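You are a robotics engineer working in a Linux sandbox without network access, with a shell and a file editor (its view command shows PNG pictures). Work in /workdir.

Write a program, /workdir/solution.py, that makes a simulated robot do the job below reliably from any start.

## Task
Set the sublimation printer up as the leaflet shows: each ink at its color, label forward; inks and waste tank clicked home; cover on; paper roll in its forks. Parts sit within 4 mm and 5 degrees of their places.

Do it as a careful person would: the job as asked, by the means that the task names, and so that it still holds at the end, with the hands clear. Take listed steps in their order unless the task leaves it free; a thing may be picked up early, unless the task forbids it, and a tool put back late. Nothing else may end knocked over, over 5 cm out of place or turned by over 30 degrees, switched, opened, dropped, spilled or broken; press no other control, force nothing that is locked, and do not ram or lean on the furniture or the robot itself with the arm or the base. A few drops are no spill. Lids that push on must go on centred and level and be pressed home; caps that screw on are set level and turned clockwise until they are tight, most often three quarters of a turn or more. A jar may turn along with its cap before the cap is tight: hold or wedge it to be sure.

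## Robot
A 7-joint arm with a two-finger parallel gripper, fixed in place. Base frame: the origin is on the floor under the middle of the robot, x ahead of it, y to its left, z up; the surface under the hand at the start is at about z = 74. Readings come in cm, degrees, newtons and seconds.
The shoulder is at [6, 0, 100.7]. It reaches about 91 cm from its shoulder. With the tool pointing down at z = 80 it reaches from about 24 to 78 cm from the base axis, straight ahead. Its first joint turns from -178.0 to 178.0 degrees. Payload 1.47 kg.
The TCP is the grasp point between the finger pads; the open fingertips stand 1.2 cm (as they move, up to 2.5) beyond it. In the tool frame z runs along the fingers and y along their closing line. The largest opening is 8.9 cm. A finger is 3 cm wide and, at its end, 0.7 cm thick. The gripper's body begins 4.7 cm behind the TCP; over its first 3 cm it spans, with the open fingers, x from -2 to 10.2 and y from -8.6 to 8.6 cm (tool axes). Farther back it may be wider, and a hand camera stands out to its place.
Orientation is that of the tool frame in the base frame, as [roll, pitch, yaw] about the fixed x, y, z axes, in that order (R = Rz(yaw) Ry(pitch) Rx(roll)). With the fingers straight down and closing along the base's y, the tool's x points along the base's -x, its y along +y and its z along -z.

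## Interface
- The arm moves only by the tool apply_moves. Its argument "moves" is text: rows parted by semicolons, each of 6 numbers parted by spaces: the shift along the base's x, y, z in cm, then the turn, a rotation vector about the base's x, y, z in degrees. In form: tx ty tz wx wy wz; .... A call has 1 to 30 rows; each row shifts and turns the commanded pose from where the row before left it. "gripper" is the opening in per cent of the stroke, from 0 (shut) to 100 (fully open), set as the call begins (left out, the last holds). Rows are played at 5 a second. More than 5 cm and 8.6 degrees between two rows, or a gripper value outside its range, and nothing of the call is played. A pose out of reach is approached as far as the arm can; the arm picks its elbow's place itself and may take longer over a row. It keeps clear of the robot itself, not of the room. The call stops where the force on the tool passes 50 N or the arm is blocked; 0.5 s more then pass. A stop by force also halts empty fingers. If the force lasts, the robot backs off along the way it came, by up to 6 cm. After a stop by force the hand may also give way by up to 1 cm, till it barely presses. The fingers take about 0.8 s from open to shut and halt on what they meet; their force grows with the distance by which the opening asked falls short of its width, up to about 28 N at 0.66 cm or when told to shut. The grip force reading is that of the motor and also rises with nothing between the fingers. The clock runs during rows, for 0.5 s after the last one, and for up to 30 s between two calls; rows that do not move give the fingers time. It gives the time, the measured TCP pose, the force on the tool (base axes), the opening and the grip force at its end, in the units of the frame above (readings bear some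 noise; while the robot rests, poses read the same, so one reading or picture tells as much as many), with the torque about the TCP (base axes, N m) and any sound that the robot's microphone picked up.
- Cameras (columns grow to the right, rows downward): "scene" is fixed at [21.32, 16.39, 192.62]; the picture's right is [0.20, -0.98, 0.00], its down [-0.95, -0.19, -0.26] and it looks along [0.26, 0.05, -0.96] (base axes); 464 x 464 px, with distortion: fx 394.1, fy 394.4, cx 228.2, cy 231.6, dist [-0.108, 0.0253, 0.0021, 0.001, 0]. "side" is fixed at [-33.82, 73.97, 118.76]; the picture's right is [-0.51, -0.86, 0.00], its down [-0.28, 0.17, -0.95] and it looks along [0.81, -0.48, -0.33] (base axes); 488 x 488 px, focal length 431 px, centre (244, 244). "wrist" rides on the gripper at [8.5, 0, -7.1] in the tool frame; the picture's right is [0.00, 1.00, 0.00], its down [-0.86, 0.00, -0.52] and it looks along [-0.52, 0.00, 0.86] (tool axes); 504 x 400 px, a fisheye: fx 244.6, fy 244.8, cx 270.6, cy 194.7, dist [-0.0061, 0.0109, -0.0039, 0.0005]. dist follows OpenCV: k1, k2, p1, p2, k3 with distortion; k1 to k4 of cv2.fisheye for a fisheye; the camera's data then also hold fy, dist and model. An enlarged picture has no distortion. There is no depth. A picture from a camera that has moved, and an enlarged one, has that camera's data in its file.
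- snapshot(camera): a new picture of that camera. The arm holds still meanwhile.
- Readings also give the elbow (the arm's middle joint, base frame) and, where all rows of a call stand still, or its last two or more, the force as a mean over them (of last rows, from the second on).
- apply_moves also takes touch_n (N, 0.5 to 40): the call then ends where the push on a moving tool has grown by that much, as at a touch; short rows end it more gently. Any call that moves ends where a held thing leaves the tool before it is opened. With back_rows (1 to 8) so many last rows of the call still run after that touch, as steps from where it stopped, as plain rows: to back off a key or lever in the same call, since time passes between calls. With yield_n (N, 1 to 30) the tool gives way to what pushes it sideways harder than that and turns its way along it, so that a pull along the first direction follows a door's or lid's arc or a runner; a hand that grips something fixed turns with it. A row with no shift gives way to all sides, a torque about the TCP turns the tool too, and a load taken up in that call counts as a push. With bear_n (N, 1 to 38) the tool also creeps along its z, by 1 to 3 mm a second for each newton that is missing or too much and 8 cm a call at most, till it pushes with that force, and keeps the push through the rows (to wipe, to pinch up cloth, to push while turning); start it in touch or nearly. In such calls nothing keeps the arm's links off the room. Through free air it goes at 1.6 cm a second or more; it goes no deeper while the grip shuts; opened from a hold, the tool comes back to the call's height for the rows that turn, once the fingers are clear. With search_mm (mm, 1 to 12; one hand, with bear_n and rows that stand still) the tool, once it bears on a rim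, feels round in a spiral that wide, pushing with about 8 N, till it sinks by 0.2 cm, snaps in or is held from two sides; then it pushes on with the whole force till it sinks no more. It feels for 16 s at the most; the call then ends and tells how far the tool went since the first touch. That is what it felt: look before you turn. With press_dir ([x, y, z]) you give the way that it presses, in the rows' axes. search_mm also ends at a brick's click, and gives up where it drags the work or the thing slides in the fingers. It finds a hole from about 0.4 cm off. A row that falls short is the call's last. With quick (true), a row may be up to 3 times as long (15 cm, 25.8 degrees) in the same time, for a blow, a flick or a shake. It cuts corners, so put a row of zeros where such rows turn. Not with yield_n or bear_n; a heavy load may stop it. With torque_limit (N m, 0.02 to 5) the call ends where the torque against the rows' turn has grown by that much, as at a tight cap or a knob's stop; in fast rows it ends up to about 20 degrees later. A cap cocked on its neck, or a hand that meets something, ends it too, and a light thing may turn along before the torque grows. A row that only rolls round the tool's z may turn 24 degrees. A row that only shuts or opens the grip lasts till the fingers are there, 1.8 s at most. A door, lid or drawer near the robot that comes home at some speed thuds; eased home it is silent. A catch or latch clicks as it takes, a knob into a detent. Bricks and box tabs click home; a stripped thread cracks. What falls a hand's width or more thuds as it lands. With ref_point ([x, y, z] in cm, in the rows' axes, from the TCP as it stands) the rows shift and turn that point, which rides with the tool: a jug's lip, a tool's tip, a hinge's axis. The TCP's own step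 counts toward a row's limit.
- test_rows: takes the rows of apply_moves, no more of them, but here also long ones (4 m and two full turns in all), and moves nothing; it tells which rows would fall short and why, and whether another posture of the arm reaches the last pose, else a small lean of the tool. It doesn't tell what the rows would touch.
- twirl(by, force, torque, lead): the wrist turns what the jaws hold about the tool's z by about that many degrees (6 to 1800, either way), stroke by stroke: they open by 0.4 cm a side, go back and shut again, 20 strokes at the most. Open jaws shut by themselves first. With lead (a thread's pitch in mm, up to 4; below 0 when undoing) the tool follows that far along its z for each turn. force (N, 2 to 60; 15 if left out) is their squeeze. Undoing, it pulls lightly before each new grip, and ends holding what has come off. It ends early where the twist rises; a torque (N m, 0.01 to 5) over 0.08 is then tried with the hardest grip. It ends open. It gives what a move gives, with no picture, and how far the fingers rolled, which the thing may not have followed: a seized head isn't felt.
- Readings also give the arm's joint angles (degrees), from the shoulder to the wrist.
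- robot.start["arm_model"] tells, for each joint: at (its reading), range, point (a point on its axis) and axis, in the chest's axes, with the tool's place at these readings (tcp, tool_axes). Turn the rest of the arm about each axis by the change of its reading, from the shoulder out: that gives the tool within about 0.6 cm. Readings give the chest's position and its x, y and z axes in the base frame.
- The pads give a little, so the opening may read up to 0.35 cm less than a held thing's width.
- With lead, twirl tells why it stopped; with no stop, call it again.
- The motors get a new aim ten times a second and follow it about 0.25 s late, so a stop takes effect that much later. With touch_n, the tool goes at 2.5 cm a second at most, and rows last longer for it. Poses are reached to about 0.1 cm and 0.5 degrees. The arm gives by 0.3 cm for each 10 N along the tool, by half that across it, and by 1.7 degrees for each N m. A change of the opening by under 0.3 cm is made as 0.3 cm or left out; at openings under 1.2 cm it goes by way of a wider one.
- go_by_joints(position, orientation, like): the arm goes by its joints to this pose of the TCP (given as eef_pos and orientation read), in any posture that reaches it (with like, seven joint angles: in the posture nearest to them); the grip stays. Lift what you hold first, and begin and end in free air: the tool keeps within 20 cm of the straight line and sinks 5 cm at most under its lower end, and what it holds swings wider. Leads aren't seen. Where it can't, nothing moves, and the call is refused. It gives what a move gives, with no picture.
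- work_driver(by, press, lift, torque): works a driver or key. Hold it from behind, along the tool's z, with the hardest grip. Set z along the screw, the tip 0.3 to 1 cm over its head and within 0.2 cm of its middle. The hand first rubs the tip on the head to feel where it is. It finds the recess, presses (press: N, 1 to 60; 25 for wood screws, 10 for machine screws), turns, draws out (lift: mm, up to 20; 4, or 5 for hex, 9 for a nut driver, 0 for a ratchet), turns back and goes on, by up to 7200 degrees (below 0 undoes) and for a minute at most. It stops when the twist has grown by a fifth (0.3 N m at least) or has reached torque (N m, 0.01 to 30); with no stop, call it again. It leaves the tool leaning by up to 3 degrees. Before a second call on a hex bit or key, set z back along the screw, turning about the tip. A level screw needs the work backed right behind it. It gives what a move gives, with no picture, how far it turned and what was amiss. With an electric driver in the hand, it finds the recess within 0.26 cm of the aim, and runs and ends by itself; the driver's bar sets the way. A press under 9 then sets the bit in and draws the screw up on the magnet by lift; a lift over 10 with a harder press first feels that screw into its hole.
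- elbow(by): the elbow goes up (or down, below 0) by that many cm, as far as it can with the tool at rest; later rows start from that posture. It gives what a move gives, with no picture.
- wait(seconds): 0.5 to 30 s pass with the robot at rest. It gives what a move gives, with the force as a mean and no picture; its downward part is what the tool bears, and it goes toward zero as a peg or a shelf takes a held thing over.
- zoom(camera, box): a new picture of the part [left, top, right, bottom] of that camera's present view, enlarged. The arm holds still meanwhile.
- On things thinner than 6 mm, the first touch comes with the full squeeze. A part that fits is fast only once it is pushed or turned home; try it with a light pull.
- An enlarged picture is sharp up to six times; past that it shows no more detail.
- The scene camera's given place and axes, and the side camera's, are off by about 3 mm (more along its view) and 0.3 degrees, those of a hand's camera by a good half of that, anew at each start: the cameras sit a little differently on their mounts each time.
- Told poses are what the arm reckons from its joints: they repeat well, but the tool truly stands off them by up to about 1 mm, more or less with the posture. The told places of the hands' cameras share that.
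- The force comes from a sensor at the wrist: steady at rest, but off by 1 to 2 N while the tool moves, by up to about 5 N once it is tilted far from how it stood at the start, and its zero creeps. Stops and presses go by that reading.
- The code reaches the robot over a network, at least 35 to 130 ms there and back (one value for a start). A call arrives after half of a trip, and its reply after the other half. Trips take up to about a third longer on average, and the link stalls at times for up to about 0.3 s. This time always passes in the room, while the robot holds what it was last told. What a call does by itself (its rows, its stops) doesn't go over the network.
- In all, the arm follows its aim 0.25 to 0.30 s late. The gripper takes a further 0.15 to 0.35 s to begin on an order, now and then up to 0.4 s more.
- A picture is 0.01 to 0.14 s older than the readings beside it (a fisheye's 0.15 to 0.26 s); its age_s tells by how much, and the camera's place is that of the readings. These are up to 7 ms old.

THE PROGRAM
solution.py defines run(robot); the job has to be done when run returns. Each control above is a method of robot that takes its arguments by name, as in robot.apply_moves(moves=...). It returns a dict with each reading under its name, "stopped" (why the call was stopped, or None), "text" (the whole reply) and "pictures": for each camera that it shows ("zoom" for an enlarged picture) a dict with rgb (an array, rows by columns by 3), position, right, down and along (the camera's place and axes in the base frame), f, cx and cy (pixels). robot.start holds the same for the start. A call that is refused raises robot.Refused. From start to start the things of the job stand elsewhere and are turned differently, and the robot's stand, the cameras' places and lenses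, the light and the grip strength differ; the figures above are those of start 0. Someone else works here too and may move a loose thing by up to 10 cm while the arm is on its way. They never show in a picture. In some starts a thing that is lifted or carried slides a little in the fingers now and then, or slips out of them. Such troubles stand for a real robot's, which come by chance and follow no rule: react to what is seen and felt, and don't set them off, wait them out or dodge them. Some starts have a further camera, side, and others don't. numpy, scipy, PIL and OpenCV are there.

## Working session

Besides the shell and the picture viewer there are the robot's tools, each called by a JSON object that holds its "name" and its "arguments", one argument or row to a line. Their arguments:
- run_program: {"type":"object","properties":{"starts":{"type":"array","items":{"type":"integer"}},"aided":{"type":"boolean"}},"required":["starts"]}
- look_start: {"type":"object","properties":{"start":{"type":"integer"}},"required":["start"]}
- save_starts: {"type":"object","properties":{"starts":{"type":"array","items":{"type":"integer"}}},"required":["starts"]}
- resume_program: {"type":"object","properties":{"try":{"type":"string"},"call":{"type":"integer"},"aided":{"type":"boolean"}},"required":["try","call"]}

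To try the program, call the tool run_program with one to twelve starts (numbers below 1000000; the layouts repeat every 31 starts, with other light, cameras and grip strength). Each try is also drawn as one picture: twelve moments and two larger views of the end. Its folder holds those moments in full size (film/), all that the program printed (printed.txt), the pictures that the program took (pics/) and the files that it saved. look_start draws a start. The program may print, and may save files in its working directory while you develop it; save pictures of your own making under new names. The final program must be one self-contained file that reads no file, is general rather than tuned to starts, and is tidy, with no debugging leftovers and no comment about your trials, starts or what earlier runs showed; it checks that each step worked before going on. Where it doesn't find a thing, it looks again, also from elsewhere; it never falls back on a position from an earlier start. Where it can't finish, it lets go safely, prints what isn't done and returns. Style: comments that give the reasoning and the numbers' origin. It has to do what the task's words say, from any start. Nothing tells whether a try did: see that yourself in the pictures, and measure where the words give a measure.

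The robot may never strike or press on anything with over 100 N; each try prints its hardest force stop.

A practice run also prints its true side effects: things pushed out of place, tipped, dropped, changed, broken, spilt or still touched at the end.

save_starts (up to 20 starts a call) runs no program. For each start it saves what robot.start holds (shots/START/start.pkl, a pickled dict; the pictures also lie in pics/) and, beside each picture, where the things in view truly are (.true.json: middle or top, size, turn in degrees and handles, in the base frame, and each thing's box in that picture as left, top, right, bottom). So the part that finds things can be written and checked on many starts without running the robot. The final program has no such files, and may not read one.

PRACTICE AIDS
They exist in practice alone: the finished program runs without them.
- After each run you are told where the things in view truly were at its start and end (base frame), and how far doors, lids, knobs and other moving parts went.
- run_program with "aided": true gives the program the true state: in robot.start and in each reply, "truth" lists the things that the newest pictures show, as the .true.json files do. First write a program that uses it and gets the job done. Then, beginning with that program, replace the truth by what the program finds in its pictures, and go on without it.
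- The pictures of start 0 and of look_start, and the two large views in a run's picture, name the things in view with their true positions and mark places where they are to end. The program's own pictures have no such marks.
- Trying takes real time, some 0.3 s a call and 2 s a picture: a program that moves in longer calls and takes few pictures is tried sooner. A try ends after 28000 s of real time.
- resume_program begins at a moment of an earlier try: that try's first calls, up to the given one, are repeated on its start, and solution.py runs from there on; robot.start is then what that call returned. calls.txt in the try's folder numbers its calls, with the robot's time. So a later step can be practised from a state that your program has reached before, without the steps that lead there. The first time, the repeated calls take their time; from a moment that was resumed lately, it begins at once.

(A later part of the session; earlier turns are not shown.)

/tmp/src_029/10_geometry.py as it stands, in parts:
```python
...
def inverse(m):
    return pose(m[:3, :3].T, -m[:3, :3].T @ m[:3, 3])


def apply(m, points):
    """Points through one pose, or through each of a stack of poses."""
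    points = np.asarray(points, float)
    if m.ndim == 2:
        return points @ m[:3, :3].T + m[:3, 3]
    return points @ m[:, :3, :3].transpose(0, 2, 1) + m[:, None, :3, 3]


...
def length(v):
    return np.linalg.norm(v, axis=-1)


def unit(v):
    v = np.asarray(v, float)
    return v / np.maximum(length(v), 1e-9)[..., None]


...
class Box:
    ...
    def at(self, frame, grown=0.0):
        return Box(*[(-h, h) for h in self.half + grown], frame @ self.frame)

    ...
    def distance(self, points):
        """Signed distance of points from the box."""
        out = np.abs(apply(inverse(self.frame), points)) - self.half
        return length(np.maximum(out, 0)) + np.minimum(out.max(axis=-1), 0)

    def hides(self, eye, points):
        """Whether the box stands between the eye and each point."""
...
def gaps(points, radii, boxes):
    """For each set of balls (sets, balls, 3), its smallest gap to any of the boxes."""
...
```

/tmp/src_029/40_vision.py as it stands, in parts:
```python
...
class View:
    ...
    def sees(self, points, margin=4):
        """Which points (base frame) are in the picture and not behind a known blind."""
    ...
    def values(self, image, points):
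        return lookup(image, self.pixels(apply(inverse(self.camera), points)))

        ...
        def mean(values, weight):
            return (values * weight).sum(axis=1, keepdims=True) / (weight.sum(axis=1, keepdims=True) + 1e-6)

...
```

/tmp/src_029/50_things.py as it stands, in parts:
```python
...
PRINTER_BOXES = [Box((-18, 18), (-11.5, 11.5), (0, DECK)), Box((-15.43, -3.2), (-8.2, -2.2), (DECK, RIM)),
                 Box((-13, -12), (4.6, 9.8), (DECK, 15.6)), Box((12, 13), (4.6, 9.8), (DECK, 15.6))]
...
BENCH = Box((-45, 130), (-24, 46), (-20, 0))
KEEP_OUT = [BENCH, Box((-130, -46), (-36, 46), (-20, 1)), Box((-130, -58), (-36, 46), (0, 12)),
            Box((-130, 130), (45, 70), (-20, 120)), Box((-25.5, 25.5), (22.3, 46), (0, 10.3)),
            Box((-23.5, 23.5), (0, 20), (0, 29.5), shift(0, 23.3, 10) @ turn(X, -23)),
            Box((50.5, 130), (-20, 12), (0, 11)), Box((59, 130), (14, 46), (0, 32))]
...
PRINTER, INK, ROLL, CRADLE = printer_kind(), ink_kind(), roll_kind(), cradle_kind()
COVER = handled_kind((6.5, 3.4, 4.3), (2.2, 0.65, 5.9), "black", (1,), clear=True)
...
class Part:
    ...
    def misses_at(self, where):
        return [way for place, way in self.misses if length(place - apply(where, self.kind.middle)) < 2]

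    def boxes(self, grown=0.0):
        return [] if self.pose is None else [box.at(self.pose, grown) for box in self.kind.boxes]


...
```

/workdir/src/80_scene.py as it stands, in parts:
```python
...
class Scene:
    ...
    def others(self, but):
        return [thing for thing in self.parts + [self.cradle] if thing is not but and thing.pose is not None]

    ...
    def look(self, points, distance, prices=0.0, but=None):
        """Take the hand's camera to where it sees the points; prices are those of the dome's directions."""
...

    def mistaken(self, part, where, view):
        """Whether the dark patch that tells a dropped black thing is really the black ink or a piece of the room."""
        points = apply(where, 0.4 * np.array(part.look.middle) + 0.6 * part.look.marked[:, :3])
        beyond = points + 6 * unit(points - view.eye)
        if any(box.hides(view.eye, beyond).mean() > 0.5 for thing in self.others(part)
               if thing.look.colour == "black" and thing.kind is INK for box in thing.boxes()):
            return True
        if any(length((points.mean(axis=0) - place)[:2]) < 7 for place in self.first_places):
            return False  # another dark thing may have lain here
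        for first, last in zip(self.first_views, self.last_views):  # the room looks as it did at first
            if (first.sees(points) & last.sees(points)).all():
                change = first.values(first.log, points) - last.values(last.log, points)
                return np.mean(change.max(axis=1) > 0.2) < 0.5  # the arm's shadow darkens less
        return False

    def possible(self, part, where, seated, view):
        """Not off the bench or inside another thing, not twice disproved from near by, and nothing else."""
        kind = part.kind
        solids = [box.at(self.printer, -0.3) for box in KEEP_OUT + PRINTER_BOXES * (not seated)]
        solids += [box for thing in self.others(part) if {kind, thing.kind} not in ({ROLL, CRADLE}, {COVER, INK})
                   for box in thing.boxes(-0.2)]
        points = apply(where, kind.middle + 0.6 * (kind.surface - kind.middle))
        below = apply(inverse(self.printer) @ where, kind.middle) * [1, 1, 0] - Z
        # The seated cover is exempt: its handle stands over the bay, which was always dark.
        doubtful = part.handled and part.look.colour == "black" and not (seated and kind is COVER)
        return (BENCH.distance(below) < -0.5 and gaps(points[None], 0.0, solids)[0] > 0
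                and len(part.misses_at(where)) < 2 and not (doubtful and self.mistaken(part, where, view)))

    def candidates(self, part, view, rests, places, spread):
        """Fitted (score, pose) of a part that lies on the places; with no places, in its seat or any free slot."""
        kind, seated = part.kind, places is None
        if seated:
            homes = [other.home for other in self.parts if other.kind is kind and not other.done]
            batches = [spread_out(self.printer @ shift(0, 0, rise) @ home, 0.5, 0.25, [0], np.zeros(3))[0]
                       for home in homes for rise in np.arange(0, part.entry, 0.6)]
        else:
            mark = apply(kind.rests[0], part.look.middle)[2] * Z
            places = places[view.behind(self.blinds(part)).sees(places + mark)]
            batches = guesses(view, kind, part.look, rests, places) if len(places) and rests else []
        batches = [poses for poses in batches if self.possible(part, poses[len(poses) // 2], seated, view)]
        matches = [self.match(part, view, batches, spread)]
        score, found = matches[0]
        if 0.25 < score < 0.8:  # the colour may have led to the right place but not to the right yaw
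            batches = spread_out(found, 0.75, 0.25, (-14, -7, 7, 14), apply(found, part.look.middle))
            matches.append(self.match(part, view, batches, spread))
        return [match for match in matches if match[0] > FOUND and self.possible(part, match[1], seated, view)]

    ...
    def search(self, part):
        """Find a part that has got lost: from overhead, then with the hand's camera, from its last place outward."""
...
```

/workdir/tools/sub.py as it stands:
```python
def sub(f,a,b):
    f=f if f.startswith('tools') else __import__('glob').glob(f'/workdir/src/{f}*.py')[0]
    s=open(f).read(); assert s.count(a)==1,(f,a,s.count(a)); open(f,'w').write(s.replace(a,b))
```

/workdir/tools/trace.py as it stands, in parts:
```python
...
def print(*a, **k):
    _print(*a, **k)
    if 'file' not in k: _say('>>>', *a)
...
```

{"name": "run_program", "arguments": {
  "starts": [85,86,87,88,89,90]
}}

```text
start 85: the program ran to its end; ended at 688 s after 420 calls; force stops 0; side effects: none; picture: runs/031_start85/film.png
truly, at the start (base frame, cm): ink bay cover middle [41.0, 59.7, 76.9], turned 106.0 degrees; transfer paper roll middle [81.9, 8.9, 77.7], turned 18.0 degrees; waste ink tank middle [59.9, 4.2, 76.9], turned -61.0 degrees; black ink cartridge middle [25.9, 57.4, 75.1], turned 113.0 degrees; cyan ink cartridge middle [34.9, 30.5, 75.1], turned 118.0 degrees; magenta ink cartridge middle [23.3, 47.3, 75.1], turned -135.0 degrees; yellow ink cartridge middle [37.2, 44.6, 75.1], turned -104.0 degrees; sublimation printer middle [58.2, 31.3, 81.8], turned -45.0 degrees
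truly, at the end (base frame, cm): ink bay cover middle [48.1, 34.2, 87.7], turned 135.0 degrees; transfer paper roll middle [63.3, 36.5, 88.2], turned -45.0 degrees; waste ink tank middle [63.4, 18.8, 84.4], turned -45.0 degrees; black ink cartridge middle [44.8, 37.4, 85.0], turned -45.0 degrees; cyan ink cartridge middle [46.9, 35.3, 85.0], turned -45.0 degrees; magenta ink cartridge middle [49.0, 33.2, 85.0], turned -45.0 degrees; yellow ink cartridge middle [51.1, 31.1, 85.0], turned -45.0 degrees
The printer is set up.

start 86: the program ran to its end; ended at 918 s after 540 calls; force stops 0; side effects: none; picture: runs/031_start86/film.png
truly, at the start (base frame, cm): ink bay cover middle [30.9, 59.0, 76.9], turned -165.0 degrees; transfer paper roll middle [73.6, 5.4, 77.7], turned 16.0 degrees; waste ink tank middle [49.8, 8.8, 76.9], turned -56.0 degrees; black ink cartridge middle [32.0, 25.8, 75.1], turned 118.0 degrees; cyan ink cartridge middle [22.8, 32.9, 75.1], turned 70.0 degrees; magenta ink cartridge middle [10.3, 48.7, 75.1], turned -180.0 degrees; yellow ink cartridge middle [16.5, 54.3, 75.1], turned 133.0 degrees; sublimation printer middle [47.6, 34.9, 81.8], turned -45.0 degrees; leaflet middle [71.1, 58.6, 97.3], turned -46.0 degrees
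truly, at the end (base frame, cm): ink bay cover middle [30.9, 59.0, 76.9], turned -165.0 degrees; transfer paper roll middle [73.6, 5.4, 77.7], turned 16.0 degrees; waste ink tank middle [49.8, 8.8, 76.9], turned -56.0 degrees; black ink cartridge middle [34.2, 40.9, 85.0], turned -45.0 degrees; cyan ink cartridge middle [36.3, 38.8, 85.0], turned -45.0 degrees; magenta ink cartridge middle [38.4, 36.7, 85.0], turned -45.0 degrees; yellow ink cartridge middle [26.6, 45.4, 75.1], turned 121.0 degrees
black ink: stopped in row 6: the held thing left the tool; the commanded pose is now the measured one
yellow ink: the held thing left the tool; the commanded pose is now the measured one
yellow ink: stopped in row 4: the held thing left the tool; the commanded pose is now the measured one
yellow ink: stopped in row 4: the held thing left the tool; the commanded pose is now the measured one
yellow ink: the held thing left the tool; the commanded pose is now the measured one
yellow ink: it isn't where it was
yellow ink: it isn't where it was
yellow ink: it has been moved
yellow ink: it isn't in the fingers
yellow ink: it isn't in the fingers
yellow ink: it has been moved
Not done: yellow ink, cover, waste tank, paper roll

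start 87: the program ran to its end; ended at 756 s after 448 calls; force stops 0; side effects: none; picture: runs/031_start87/film.png
truly, at the start (base frame, cm): ink bay cover middle [58.9, 34.8, 76.9], turned 133.0 degrees; transfer paper roll middle [48.5, -43.0, 77.7], turned -18.0 degrees; waste ink tank middle [48.8, -28.8, 76.9], turned 104.0 degrees; black ink cartridge middle [43.8, 31.5, 75.1], turned -156.0 degrees; cyan ink cartridge middle [39.9, 20.7, 75.1], turned -130.0 degrees; magenta ink cartridge middle [67.3, 21.6, 75.1], turned 130.0 degrees; yellow ink cartridge middle [70.0, -6.3, 75.1], turned -159.0 degrees; roll cradle middle [48.5, -43.0, 75.1], turned -108.0 degrees; sublimation printer middle [53.3, -4.0, 81.8], turned -90.0 degrees
truly, at the end (base frame, cm): ink bay cover middle [48.1, 5.4, 87.7], turned 90.0 degrees; transfer paper roll middle [60.5, -4.1, 88.2], turned 90.0 degrees; waste ink tank middle [48.1, -16.5, 84.4], turned 90.0 degrees; black ink cartridge middle [48.1, 9.8, 85.0], turned -90.0 degrees; cyan ink cartridge middle [48.1, 6.8, 85.0], turned -90.0 degrees; magenta ink cartridge middle [48.1, 3.8, 85.0], turned -90.0 degrees; yellow ink cartridge middle [48.1, 0.8, 85.0], turned -90.0 degrees
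The printer is set up.

start 88: the program ran to its end; ended at 801 s after 496 calls; force stops 0; side effects: none; picture: runs/031_start88/film.png
truly, at the start (base frame, cm): ink bay cover middle [63.0, 13.7, 76.9], turned 74.0 degrees; transfer paper roll middle [54.2, -58.9, 77.7], turned -4.0 degrees; waste ink tank middle [40.5, -47.8, 76.9], turned 141.0 degrees; black ink cartridge middle [30.6, -11.6, 75.1], turned -163.0 degrees; cyan ink cartridge middle [48.8, 7.0, 75.1], turned -112.0 degrees; magenta ink cartridge middle [32.7, 6.3, 75.1], turned -112.0 degrees; yellow ink cartridge middle [45.0, 17.1, 75.1], turned 59.0 degrees; sublimation printer middle [48.3, -19.0, 81.8], turned -90.0 degrees; leaflet middle [82.4, -16.9, 97.3], turned -92.0 degrees
truly, at the end (base frame, cm): ink bay cover middle [43.1, -9.7, 87.7], turned 90.0 degrees; transfer paper roll middle [55.6, -18.9, 88.2], turned 90.0 degrees; waste ink tank middle [43.1, -31.5, 84.4], turned 90.0 degrees; black ink cartridge middle [43.1, -5.2, 85.0], turned -90.0 degrees; cyan ink cartridge middle [43.1, -8.2, 85.0], turned -90.0 degrees; magenta ink cartridge middle [43.1, -11.2, 85.0], turned -90.0 degrees; yellow ink cartridge middle [43.1, -14.2, 85.0], turned -90.0 degrees
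magenta ink: it has been moved
yellow ink: the held thing left the tool; the commanded pose is now the measured one
The printer is set up.

start 89: the program ran to its end; ended at 686 s after 421 calls; force stops 0; side effects: none; picture: runs/031_start89/film.png
truly, at the start (base frame, cm): ink bay cover middle [41.0, 60.1, 76.9], turned -80.0 degrees; transfer paper roll middle [78.7, 6.3, 77.7], turned 53.0 degrees; waste ink tank middle [70.1, 16.1, 76.9], turned -67.0 degrees; black ink cartridge middle [32.5, 45.6, 75.1], turned -115.0 degrees; cyan ink cartridge middle [28.7, 29.7, 75.1], turned -90.0 degrees; magenta ink cartridge middle [17.2, 45.2, 75.1], turned -12.0 degrees; yellow ink cartridge middle [24.1, 53.4, 75.1], turned 134.0 degrees; sublimation printer middle [51.1, 31.3, 81.8], turned -45.0 degrees
truly, at the end (base frame, cm): ink bay cover middle [40.9, 34.1, 87.7], turned -45.0 degrees; transfer paper roll middle [56.2, 36.4, 88.2], turned 135.0 degrees; waste ink tank middle [56.3, 18.8, 84.4], turned -45.0 degrees; black ink cartridge middle [37.7, 37.4, 85.0], turned -44.0 degrees; cyan ink cartridge middle [39.8, 35.3, 85.0], turned -45.0 degrees; magenta ink cartridge middle [41.9, 33.2, 85.0], turned -45.0 degrees; yellow ink cartridge middle [44.0, 31.0, 85.0], turned -45.0 degrees
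cyan ink: it isn't in the fingers
The printer is set up.

start 90: the program ran to its end; ended at 727 s after 440 calls; force stops 0; side effects: none; picture: runs/031_start90/film.png
truly, at the start (base frame, cm): ink bay cover middle [64.7, 17.8, 76.9], turned 30.0 degrees; transfer paper roll middle [59.3, -39.1, 77.7], turned 8.0 degrees; waste ink tank middle [36.1, -29.0, 76.9], turned -153.0 degrees; black ink cartridge middle [44.6, 18.2, 75.1], turned -23.0 degrees; cyan ink cartridge middle [36.5, -0.6, 75.1], turned 55.0 degrees; magenta ink cartridge middle [53.1, 30.2, 75.1], turned -48.0 degrees; yellow ink cartridge middle [33.1, 15.2, 75.1], turned 29.0 degrees; roll cradle middle [59.3, -39.1, 75.1], turned -82.0 degrees; sublimation printer middle [53.3, -9.0, 81.8], turned -90.0 degrees; dog picture pane middle [49.6, -65.4, 79.1], turned -90.0 degrees; hills picture pane middle [58.9, -65.4, 79.1], turned -90.0 degrees
truly, at the end (base frame, cm): ink bay cover middle [48.2, 0.3, 87.7], turned 90.0 degrees; transfer paper roll middle [60.5, -9.0, 88.2], turned 90.0 degrees; waste ink tank middle [48.1, -21.5, 84.4], turned -90.0 degrees; black ink cartridge middle [48.1, 4.8, 85.0], turned -90.0 degrees; cyan ink cartridge middle [48.1, 1.8, 85.0], turned -91.0 degrees; magenta ink cartridge middle [48.1, -1.2, 85.1], turned -90.0 degrees; yellow ink cartridge middle [48.1, -4.2, 85.0], turned -90.0 degrees
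magenta ink: it isn't in the fingers
The printer is set up.
```

```bash
cd /workdir && awk -F'[][]' '$2>=395' runs/031_start86/log.txt | grep -v -E "survey (bl|ma|cy|co|wa|pa|cr)|match (bl|ma|cy|co|wa|pa|cr)|joints off|RECOVER|printer v|cradle|SURVEY|label" | cut -c1-150 | awk '!(/match/ && / 0\.[2-3][0-9] \[/)' | head -130
```

```text
[402] SET_DOWN 
[414]     carried (-35, -15, 15) (-30, -14, 17) (-25, -12, 19) (-20, -10, 21) (-15, -9, 23) (-11, -7, 25) (-6, -5, 27) (-6, -5, 23)
[415]   in hand v36 [0. 0. 0. 0. 0. 0.] w 5.00
[423]     apply_moves z 89.38 F [-0.4  0.9 -0.6] w 5.00  stopped in row 14: the force on the tool
[426] ADVANCE magenta ink
[432]   offset magenta ink [-0.21  0.27  1.93] 3.9 deg
[432] PRESS magenta ink
[432]   offset magenta ink [-0.21  0.27  1.93] 3.9 deg
[442]     apply_moves z 93.33 F [-0.6  0.1  0.6] w 0.00  stopped in row 6: the force on the tool 
[445]     apply_moves z 92.71 F [-1.5 -0.8  9.6] w 0.00  
[446]     apply_moves z 92.67 F [-3.8 -2.9 16.3] w 0.00  
[447]     apply_moves z 92.51 F [-2.  -2.4 19.2] w 0.00  
[448]     apply_moves z 92.45 F [-3.4 -2.6 24. ] w 0.00  
[449]     apply_moves z 91.47 F [-0.8 -0.6 15.6] w 0.00  
[450]     apply_moves z 91.17 F [-0.8 -0.7 15.8] w 0.00  
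[451]     apply_moves z 90.96 F [ 0.6  0.5 17.4] w 0.00 snap 
[453] ADVANCE yellow ink
[460]   match yellow ink v38 level 0.96 [-39.14  -7.93   1.09   1.    -0.04  -0.01]
[460]   match yellow ink v38 loose 0.96 [-39.16  -7.94   1.1    1.    -0.04  -0.01]
[460] TAKE yellow ink
[460] PLAN yellow ink 10 cost 3.8 w 5.0 lean 45/45 drop 2.7 home [  52.   20.   15.  123.   68.   39. -123.] [ 20.  14.   5. 106.  41.  81.  55.]
[473]   match yellow ink v39 level 0.88 [-39.24  -8.1    1.     1.    -0.03  -0.01]
[473]   match yellow ink v39 loose 0.86 [-39.24  -8.11   1.03   1.    -0.03  -0.02]
[487] SET_DOWN 
[492]     go_by_joints z 96.50 F [-0.1  0.3 -0.2] w 1.92 thud the held thing left the tool; the comman
[492]     travel failed the held thing left the tool; the commanded pose is now the measured one [ 40.   4.  10. 123.  56.  61. -58.] [ 20.  14.   5. 
[492]     carried (-34, -8, 18) (-29, -8, 20) (-24, -7, 23)
[492] >>> yellow ink: the held thing left the tool; the commanded pose is now the measured one
[498]   match yellow ink v41 level 0.84 [-34.27 -20.91   1.11   0.73   0.68  -0.  ]
[498]   survey yellow ink [-34.27 -20.91   1.11   0.73   0.68  -0.  ]
[498] ADVANCE yellow ink
[508]   match yellow ink v47 level 0.96 [-34.35 -20.88   1.12   0.74   0.68  -0.  ]
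[508]   match yellow ink v47 loose 0.96 [-34.35 -20.87   1.12   0.74   0.68   0.  ]
[508] TAKE yellow ink
[508] PLAN yellow ink 8 cost 3.8 w 5.0 lean 30/60 drop 2.3 home [  59.   15.    7.  122.   31.   59. -131.] [ 71.  19.  -1. 102. -51.  94. -50.]
[516]   match yellow ink v48 level 0.82 [-34.29 -20.91   1.04   0.74   0.68  -0.  ]
[516]   match yellow ink v48 loose 0.78 [-34.26 -20.93   0.99   0.74   0.68   0.  ]
[530]     apply_moves z 84.51 F [-0.2 -0.5  0.1] w 3.97  stopped in row 4: the held thing left th
[530] >>> yellow ink: stopped in row 4: the held thing left the tool; the commanded pose is now the measured one
[534]   match yellow ink v50 level 0.90 [-32.41 -15.38   1.11   0.99  -0.1   -0.  ]
[534]   match yellow ink v51 level 0.70 [-32.4  -15.38   1.11   0.99  -0.1   -0.  ]
[534]   match yellow ink v51 level 0.71 [-32.4  -15.39   1.11   0.99  -0.1   -0.  ]
[534]   match yellow ink v52 level 0.48 [-32.95 -15.41   1.11   1.    -0.09  -0.  ]
[534]   match yellow ink v52 level 0.69 [-32.4  -15.48   1.11   1.    -0.09  -0.  ]
[534]   survey yellow ink [-32.41 -15.38   1.11   0.99  -0.1   -0.  ]
[534] ADVANCE yellow ink
[543]   match yellow ink v56 level 0.94 [-32.41 -15.48   1.1    1.    -0.1   -0.  ]
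[543]   match yellow ink v56 loose 0.93 [-32.4  -15.46   1.07   0.99  -0.1    0.01]
[543] TAKE yellow ink
[543] PLAN yellow ink 6 cost 4.4 w 5.0 lean 30/60 drop 2.3 home [  62.    0.    4.  144.   54.   34. -109.] [ 71.  19.  -1. 102. -51.  94. -50.]
[562]   match yellow ink v57 level 0.90 [-32.41 -15.45   1.06   1.    -0.09  -0.  ]
[562]   match yellow ink v57 loose 0.89 [-32.4  -15.44   1.02   1.    -0.1    0.01]
[574]     apply_moves z 84.55 F [-0.5 -0.4  0. ] w 2.81  stopped in row 4: the held thing left th
[574] >>> yellow ink: stopped in row 4: the held thing left the tool; the commanded pose is now the measured one
[580]   match yellow ink v59 level 0.80 [-28.06 -20.52   1.1    0.58   0.81  -0.  ]
[580]   match yellow ink v61 level 0.74 [-28.01 -20.55   1.1    0.57   0.82  -0.  ]
[580]   match yellow ink v61 level 0.63 [-28.23 -20.45   1.1    0.62   0.78  -0.  ]
[580]   survey yellow ink [-28.06 -20.52   1.1    0.58   0.81  -0.  ]
[580] ADVANCE yellow ink
[590]   match yellow ink v65 level 0.90 [-28.15 -20.48   1.11   0.59   0.81  -0.  ]
[590]   match yellow ink v65 loose 0.90 [-28.15 -20.48   1.11   0.59   0.81   0.  ]
[590] TAKE yellow ink
[590] PLAN yellow ink 68 cost 8.2 w 7.0 lean 45/45 drop 0.0 [-1.75  9.03 13.2  90.    0.   30.  ] [ 82.  38.   0.  89. -12.  97. -13.] [ 54.  19.  -1.
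[615]   match yellow ink v66 level 0.88 [-28.07 -20.48   0.99   0.59   0.81  -0.  ]
[615]   match yellow ink v66 loose 0.91 [-28.02 -20.49   0.92   0.59   0.81   0.  ]
[629] SET_DOWN 
[632]     go_by_joints z 98.42 F [-0.2 -0.5  0.3] w 2.97  the held thing left the tool; the comman
[632]     travel failed the held thing left the tool; the commanded pose is now the measured one [ 77.  24.   4.  85. -20. 107.   4.] [ 54.  19.  -1. 
[632]     carried (-27, -17, 23) (-23, -14, 24)
[632] >>> yellow ink: the held thing left the tool; the commanded pose is now the measured one
[637]   match yellow ink v68 level 0.59 [-11.15 -11.14  13.21  90.07  -0.03  96.06]
[637]   match yellow ink v68 level 0.74 [-11.43 -10.44  13.2   90.09  -0.24  89.88]
[637]   match yellow ink v68 level 0.70 [-11.25 -10.78  13.96  90.07   0.08  90.54]
[637]   match yellow ink v68 level 0.60 [-11.23 -11.2   13.96  90.05   0.06  96.21]
[637]   match yellow ink v70 level 0.60 [-17.44  -4.07   2.5   90.04   0.09 -14.41]
[637]   match yellow ink v70 level 0.58 [-17.61  -4.25   2.5   90.03   0.09 -12.73]
[637]   match yellow ink v70 level 0.41 [-4.08 -4.54 13.2  90.03  0.19 -2.26]
[637]   match yellow ink v70 level 0.64 [-4.61 -3.9  13.21 90.04  0.31  0.22]
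[637]   match yellow ink v70 level 0.50 [-4.12 -4.4  13.96 90.05  0.11 -3.83]
[637]   match yellow ink v70 level 0.56 [-5.05 -4.   13.96 90.06  0.12  5.91]
[637]   match yellow ink v71 level 0.42 [-5.76 -4.74 13.21 90.06  0.04  8.78]
[637]   match yellow ink v71 level 0.52 [-4.59 -3.8  13.21 90.04  0.14 -0.13]
[637]   match yellow ink v71 level 0.43 [-10.46 -10.71  13.96  90.11  -0.04  89.81]
[637]   survey yellow ink [-11.43 -10.44  13.2   90.09  -0.24  89.88]
[637] ADVANCE yellow ink
[651]   NOT confirmed yellow ink
[651] >>> yellow ink: it isn't where it was
[655]   match yellow ink v76 level 0.41 [-25.33  -8.13   2.51  90.07  -0.06  73.51]
[655]   match yellow ink v76 level 0.65 [-10.77 -11.06  13.21  90.07  -0.03  95.61]
[655]   match yellow ink v76 level 0.73 [-11.17 -10.62  13.2   90.07  -0.24  89.61]
[655]   match yellow ink v76 level 0.68 [-11.14 -10.86  13.96  90.06   0.07  91.16]
[655]   match yellow ink v76 level 0.72 [-11.26 -10.58  13.96  90.05   0.06  88.49]
[655]   match yellow ink v78 level 0.60 [-17.44  -4.07   2.5   90.04   0.09 -14.35]
[655]   match yellow ink v78 level 0.59 [-17.61  -4.     2.5   90.04   0.09 -12.07]
[655]   match yellow ink v78 level 0.49 [-11.08 -11.44  13.19  89.92   0.01 -97.19]
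[655]   match yellow ink v78 level 0.48 [-11.08 -10.44  13.19  89.94   0.17 -90.13]
[655]   match yellow ink v78 level 0.50 [-4.14 -4.37 13.96 90.06  0.1  -3.62]
[655]   match yellow ink v78 level 0.62 [-5.05 -3.95 13.96 90.07  0.09  5.23]
[655]   match yellow ink v79 level 0.42 [-10.71 -10.65  13.21  90.07  -0.08  91.88]
[655]   match yellow ink v79 level 0.49 [-10.46 -11.27  13.21  90.09  -0.07  95.89]
[655]   survey yellow ink [-11.17 -10.62  13.2   90.07  -0.24  89.61]
[655] ADVANCE yellow ink
[671]   NOT confirmed yellow ink
[671] >>> yellow ink: it isn't where it was
[674]   match yellow ink v84 level 0.46 [-25.34  -8.13   2.51  90.08  -0.15  73.2 ]
[674]   match yellow ink v84 level 0.50 [-11.07 -10.42  13.19  89.94   0.2  -89.93]
[674]   match yellow ink v84 level 0.49 [ -11.49  -12.09   13.19   89.93    0.21 -104.87]
[674]   match yellow ink v84 level 0.40 [-5.33 -3.88 13.96 90.06  0.07  8.  ]
[674]   match yellow ink v84 level 0.50 [-4.55 -4.03 13.95 90.05  0.08  1.01]
[674]   match yellow ink v86 level 0.60 [-17.44  -4.07   2.5   90.04   0.09 -14.4 ]
[674]   match yellow ink v86 level 0.59 [-17.63  -3.99   2.5   90.04   0.09 -11.82]
[674]   match yellow ink v86 level 0.49 [-11.08 -10.43  13.19  89.93   0.21 -89.96]
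[674]   match yellow ink v86 level 0.51 [ -11.44  -12.09   13.19   89.93    0.26 -104.65]
[674]   match yellow ink v86 level 0.50 [-4.14 -4.42 13.96 90.06  0.1  -3.12]
[674]   match yellow ink v86 level 0.63 [-4.55 -3.94 13.96 90.04  0.28 -0.03]
[674]   match yellow ink v87 level 0.42 [-5.85 -4.74 13.21 90.06  0.05  9.68]
[674]   match yellow ink v87 level 0.51 [-4.59 -3.8  13.21 90.04  0.15 -0.05]
[674]   match yellow ink v84 loose 0.71 [-25.53  -6.77   4.05   0.89  -0.2   -0.41]
[674]   match yellow ink v84 loose 0.72 [-25.59  -6.85   3.96   0.91  -0.18  -0.37]
[674]   match yellow ink v86 loose 0.59 [-25.51  -6.76   4.19 179.69 -62.42 -12.72]
[674]   match yellow ink v86 loose 0.58 [ -25.52   -6.75    4.09 -175.9   -62.17  -18.14]
[674]   survey yellow ink None
[674] ADVANCE yellow ink
[691]   match yellow ink v91 level 0.44 [-25.82  -7.06   1.11   0.97  -0.22  -0.  ]
[691]   match yellow ink v91 level 0.47 [-10.85 -10.41  13.19  89.92   0.21 -89.56]
[691]   match yellow ink v91 level 0.45 [-11.15 -10.9   13.19  89.92   0.21 -96.14]
[691]   match yellow ink v91 level 0.44 [-4.69 -4.23 13.95 90.05  0.08  3.92]
[691]   match yellow ink v93 level 0.60 [-17.44  -4.07   2.5   90.04   0.09 -14.37]
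[691]   match yellow ink v93 level 0.59 [-17.61  -4.     2.5   90.04   0.09 -12.01]
[691]   match yellow ink v93 level 0.41 [-4.06 -4.54 13.2  90.02  0.17 -2.39]
```

```bash
cd /workdir && awk -F'[][]' '$2>=691' runs/031_start86/log.txt | grep -v -E "survey (bl|ma|cy|co|wa|pa|cr)|match (bl|ma|cy|co|wa|pa|cr)|joints off|RECOVER|printer v|cradle|SURVEY|label" | cut -c1-150 | awk '!(/match/ && /level 0\.[2-5][0-9] \[/)' | tail -62; python tools/show.py 031_start86 39 68 70 74 98-110
```

```text
[691]   match yellow ink v93 loose 0.55 [ -25.67   -7.23    4.01 -176.78  -62.06  -11.74]
[691]   survey yellow ink None
[707]   match yellow ink v97 level 0.62 [-14.53  -9.3   13.22  90.04  -0.21  90.42]
[707]   match yellow ink v97 level 0.68 [-15.12  -9.19  13.95  90.07   0.23  90.26]
[712]   match yellow ink v98 level 0.61 [-15.61  -8.89  13.94  90.09   0.4   89.61]
[712]   match yellow ink v98 loose 0.57 [-15.11  -9.38  13.61  94.62   1.36  94.86]
[712] TAKE yellow ink
[712] PLAN yellow ink 10 cost 6.9 w 2.2 lean 60/30 drop 2.3 home [  18.   10.    6.  117.   53.   87. -130.] [  7. -26.  38. 144.  31.  30. 157.]
[734]   NOT confirmed yellow ink
[734] >>> yellow ink: it has been moved
[739]   NOT confirmed yellow ink
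[739]   match yellow ink v103 level 0.61 [-4.6  -3.91 13.21 90.08  0.26  0.13]
[739]   match yellow ink v101 loose 0.62 [ -25.47   -6.69    4.24 -178.26  -62.85  -15.79]
[739]   match yellow ink v101 loose 0.68 [-25.49  -6.79   4.34   0.88  -0.2   -0.43]
[739]   match yellow ink v103 loose 0.37 [ -23.62   -7.37   14.95 -179.17  -61.7   -14.29]
[739]   match yellow ink v103 loose 0.62 [-25.48  -6.73   4.23 178.48 -62.57 -11.81]
[739]   match yellow ink v103 loose 0.57 [ -25.45   -6.73    4.35 -176.77  -62.69  -17.33]
[739]   survey yellow ink None
[739] ADVANCE yellow ink
[739]   match yellow ink v110 level 0.63 [-4.54 -3.93 13.96 90.    0.3  -0.03]
[739]   match yellow ink v108 loose 0.66 [-25.51  -6.69   4.09 177.03 -63.58 -10.53]
[739]   match yellow ink v108 loose 0.61 [-25.57  -6.76   3.92   0.89  -0.2   -0.41]
[739]   match yellow ink v110 loose 0.41 [ -23.62   -7.39   14.97 -179.66  -61.76  -13.67]
[739]   match yellow ink v110 loose 0.33 [ -23.84   -7.78   15.07 -176.7   -61.47  -12.44]
[739]   match yellow ink v110 loose 0.62 [-25.49  -6.71   4.23 176.16 -62.48  -9.25]
[739]   match yellow ink v110 loose 0.58 [-25.53  -6.82   4.21 175.82 -63.36  -7.47]
[739]   survey yellow ink None
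[771]   match yellow ink v114 level 0.66 [-4.28 -4.13 13.2  90.18  0.23  0.87]
[771]   match yellow ink v114 level 0.63 [-3.6  -4.35 13.95 90.05  0.12 -8.18]
[771]   match yellow ink v114 level 0.76 [-4.58 -4.66 13.96 90.09  0.16  0.34]
[771]   match yellow ink v114 loose 0.26 [-2.36 -4.7  16.5   0.01 -1.   -0.  ]
[778]   match yellow ink v115 loose 0.48 [-4.23 -3.83 13.33 89.57 -0.05 -4.14]
[778]   offset yellow ink [ 0.51 -2.27  2.85] 178.5 deg
[778] TAKE yellow ink
[778] PLAN yellow ink 4 cost 11.5 w 2.2 lean 45/45 drop 2.7 home [ 75. -30. -42. 157. -84.  10.  66.] [ 104.  -37.  -61.  145.  -81.   25. -121.]
[803]   match yellow ink v116 loose 0.76 [ -4.85  -4.38  14.16 -88.23   1.37 179.59]
[814] >>> yellow ink: it isn't in the fingers
[822]   match yellow ink v118 level 0.60 [-10.79 -11.08  13.21  90.08  -0.    95.8 ]
[822]   match yellow ink v118 level 0.73 [-11.17 -10.63  13.21  90.09  -0.21  89.67]
[822]   match yellow ink v118 level 0.70 [-11.25 -10.79  13.96  90.08   0.08  90.57]
[822]   survey yellow ink [-11.17 -10.63  13.21  90.09  -0.21  89.67]
[822] ADVANCE yellow ink
[837]   match yellow ink v124 loose 0.58 [-10.55 -10.    13.53  87.59   6.6   90.04]
[837] TAKE yellow ink
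[837] PLAN yellow ink 14 cost 6.4 w 2.2 lean 58/30 drop 2.3 home [  13.   15.    6.  110.   45.   92. -127.] [  83.  -23.  -37.  141.  -28.   30. -159
[862]   match yellow ink v125 loose 0.71 [-10.45  -9.57  14.01 -88.17  -5.96 -89.97]
[872] >>> yellow ink: it isn't in the fingers
[878]   match yellow ink v127 level 0.70 [-11.18 -10.84  13.21  90.08   0.03  91.59]
[878]   match yellow ink v127 level 0.74 [-11.37 -10.6   13.21  90.08  -0.14  89.44]
[878]   match yellow ink v127 level 0.72 [-11.27 -10.51  13.96  90.08  -0.25  89.89]
[878]   match yellow ink v129 level 0.60 [-17.44  -4.08   2.5   90.05   0.09 -14.41]
[878]   match yellow ink v129 level 0.63 [-4.62 -3.89 13.21 90.01  0.33  0.58]
[878]   survey yellow ink [-11.37 -10.6   13.21  90.08  -0.14  89.44]
[878] ADVANCE yellow ink
[894]   match yellow ink v133 loose 0.61 [-12.21 -10.95  13.12  88.08   0.93  89.56]
[894] TAKE yellow ink
[894] PLAN yellow ink 14 cost 6.1 w 2.2 lean 58/30 drop 2.3 home [  13.   10.    6.  118.   49.   88. -134.] [  83.  -23.  -37.  141.  -28.   30. -159
[914]   match yellow ink v134 loose 0.36 [-11.35 -10.85  11.78 -87.04  -1.35 -85.55]
[914]   NOT confirmed yellow ink
[914] >>> yellow ink: it has been moved
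[918] >>> Not done: yellow ink, cover, waste tank, paper roll
[918] cpu 313 rss 318
```

View /tmp/a.png

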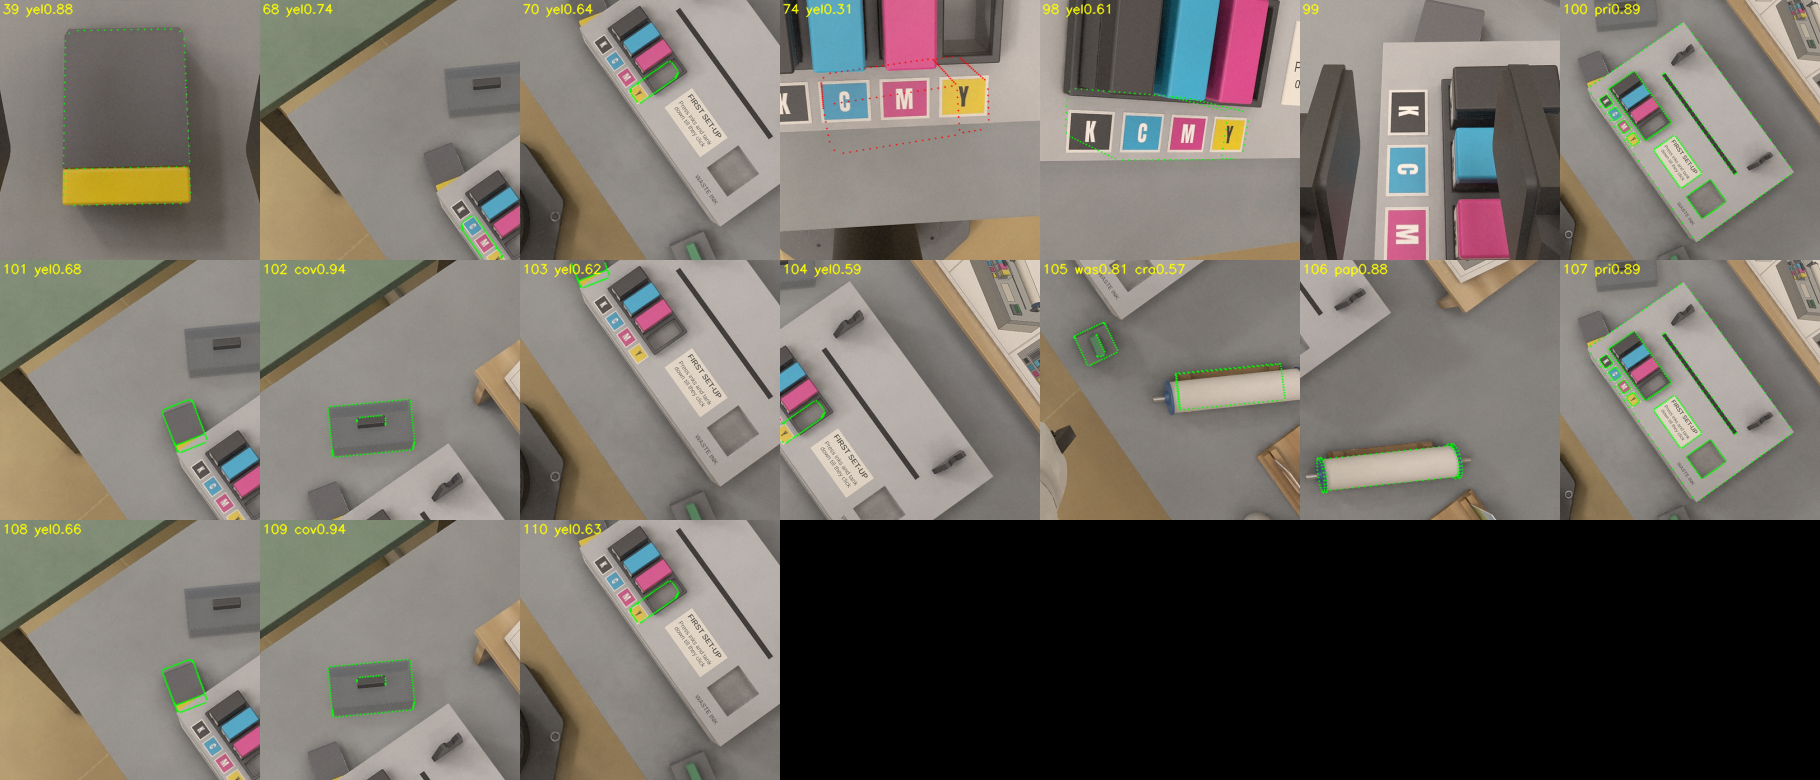

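```bash
cd /workdir && python - <<'E'
exec(open('/workdir/tools/sub.py').read())
s=open('/workdir/src/80_scene.py').read()
a=s.index('    def mistaken('); b=s.index('    def candidates(')
s=s[:a]+'''    def mistaken(self, part, where, view):
        """Whether the patch of colour that tells a dropped thing is really something else, such as a slot's label."""
        points = apply(where, 0.4 * np.array(part.look.middle) + 0.6 * part.look.marked[:, :3])
        beyond = points + 6 * unit(points - view.eye)
        if any(box.hides(view.eye, beyond).mean() > 0.5 for thing in self.others(part)
               if thing.look.colour == part.look.colour and thing.kind is INK for box in thing.boxes()):
            return True  # the black ink, taken for the cover's handle
        if any(length(points.mean(axis=0) - place) < 7 for place in self.first_places):
            return False  # it or its like may have lain here from the start
        for first, last in zip(self.first_views, self.last_views):  # what belongs to the room looks as it did
            if (first.sees(points) & last.sees(points)).all():
                change = np.abs(first.values(first.log, points) - last.values(last.log, points))
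                return np.mean(change.max(axis=1) > 0.2) < 0.5  # the arm's shadow makes less of a difference
        return False

    def possible(self, part, where, seated, view):
        """Not off the bench or inside another thing, not twice disproved from near by, and not mistaken."""
        kind = part.kind
        solids = [box.at(self.printer, -0.3) for box in KEEP_OUT + PRINTER_BOXES * (not seated)]
        solids += [box for thing in self.others(part) if {kind, thing.kind} not in ({ROLL, CRADLE}, {COVER, INK})
                   for box in thing.boxes(-0.2)]
        points = apply(where, kind.middle + 0.6 * (kind.surface - kind.middle))
        below = apply(inverse(self.printer) @ where, kind.middle) * [1, 1, 0] - Z
        # The roll is as light as the printer, and the seated cover's handle as dark as the bay under it.
        doubtful = part.handled and kind is not ROLL and not (seated and kind is COVER)
        return (BENCH.distance(below) < -0.5 and gaps(points[None], 0.0, solids)[0] > 0
                and len(part.misses_at(where)) < 2 and not (doubtful and self.mistaken(part, where, view)))

'''+s[b:]
open('/workdir/src/80_scene.py','w').write(s)
E
cat > /tmp/slips.py <<'E'
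import re,glob,collections
st=collections.defaultdict(lambda:[0,0,0])
runs=0
for f in sorted(glob.glob('/workdir/runs/0[23]*/log.txt')):
    if '/029' in f: continue
    L=open(f).read().split('\n'); key=None; ev=[]
    for l in L:
        m=re.search(r'PLAN (.*?) \d+ cost \S+ w (\S+) lean (\d+)/(\d+)',l)
        if m: key=(m.group(1).split()[-1],m.group(2),round(int(m.group(3))/15)*15,'home' if 'home' in l else 'stage'); ev.append([key,0,0]); lifted=False
        if 'SET_DOWN' in l: lifted=True
        if ev and re.search('>>> .*(left the tool|in the fingers)',l): ev[-1][2 if lifted else 1]=1
    if not any(e[1] or e[2] for e in ev): continue
    runs+=1
    for k,a,b in ev: st[k][0]+=1; st[k][1]+=a; st[k][2]+=b
print(runs)
for k,v in sorted(st.items()): print(k,v)
E
python /tmp/slips.py; R=$(grep -l "left the tool\|isn't in the fingers\|dropped on" runs/02[4-9]*/log.txt runs/031*/log.txt | cut -d/ -f2 | grep -v 028_start79); A=$(echo $R | tr ' ' '\n' | awk 'NR%2'); B=$(echo $R | tr ' ' '\n' | awk 'NR%2==0'); (OMP_NUM_THREADS=1 timeout 560 python tools/lost_test.py $A > /tmp/a.txt 2>&1 &  OMP_NUM_THREADS=1 timeout 560 python tools/lost_test.py $B > /tmp/b.txt 2>&1; wait); cat /tmp/a.txt /tmp/b.txt | grep -c OK;  cat /tmp/a.txt /tmp/b.txt | grep -v OK | sort | cut -c1-170
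```

```text
23
('cover', '1.3', 0, 'home') [36, 3, 1]
('cover', '6.8', 15, 'home') [6, 1, 1]
('ink', '2.2', 45, 'home') [1, 1, 0]
('ink', '2.2', 60, 'home') [3, 1, 0]
('ink', '5.0', 0, 'stage') [81, 10, 3]
('ink', '5.0', 15, 'stage') [9, 1, 1]
('ink', '5.0', 30, 'home') [9, 2, 0]
('ink', '5.0', 30, 'stage') [4, 1, 0]
('ink', '5.0', 45, 'home') [101, 11, 4]
('ink', '5.0', 45, 'stage') [1, 0, 0]
('ink', '5.0', 60, 'home') [3, 1, 0]
('ink', '7.0', 0, 'stage') [6, 1, 0]
('ink', '7.0', 15, 'stage') [5, 1, 1]
('ink', '7.0', 30, 'stage') [1, 0, 0]
('ink', '7.0', 45, 'stage') [2, 0, 1]
('ink', '7.0', 60, 'stage') [1, 0, 0]
('roll', '5.0', 0, 'home') [1, 0, 0]
('roll', '5.0', 30, 'home') [17, 0, 0]
('roll', '5.0', 45, 'home') [2, 0, 0]
('tank', '1.4', 0, 'home') [20, 4, 0]
('tank', '1.4', 15, 'home') [2, 0, 0]
('tank', '5.0', 0, 'home') [2, 0, 0]
25
029_start10 [444] yellow ink now 0.00 None then None later None  4s
029_start18 [1300] cover now 0.57 [-8.3 -6.4 12.9] then [-12.1  -6.2  16.6] later [-2.9 -4.4 15.9] MISS 26s
029_start18 [473] yellow ink now 0.91 [-10.1 -14.8   1.1] then None later [ -6.5 -14.8   3.9] MISS 1s
029_start2 [474] yellow ink now 0.00 None then None later None  4s
031_start86 [632] yellow ink now 0.52 [-14.4 -10.9  13.9] then [ -7.9 -10.4  13.2] later [-12.1  -8.9  13.9] MISS 10s
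031_start86 [814] yellow ink now 0.50 [-14.8 -11.   13.2] then [ -7.7 -10.7  13.2] later [ -7.1 -10.   13.7] MISS 10s
031_start86 [872] yellow ink now 0.51 [-14.5 -10.4  13.2] then [ -7.9 -10.6  13.2] later [ -8.7 -11.   13.2] MISS 10s
```

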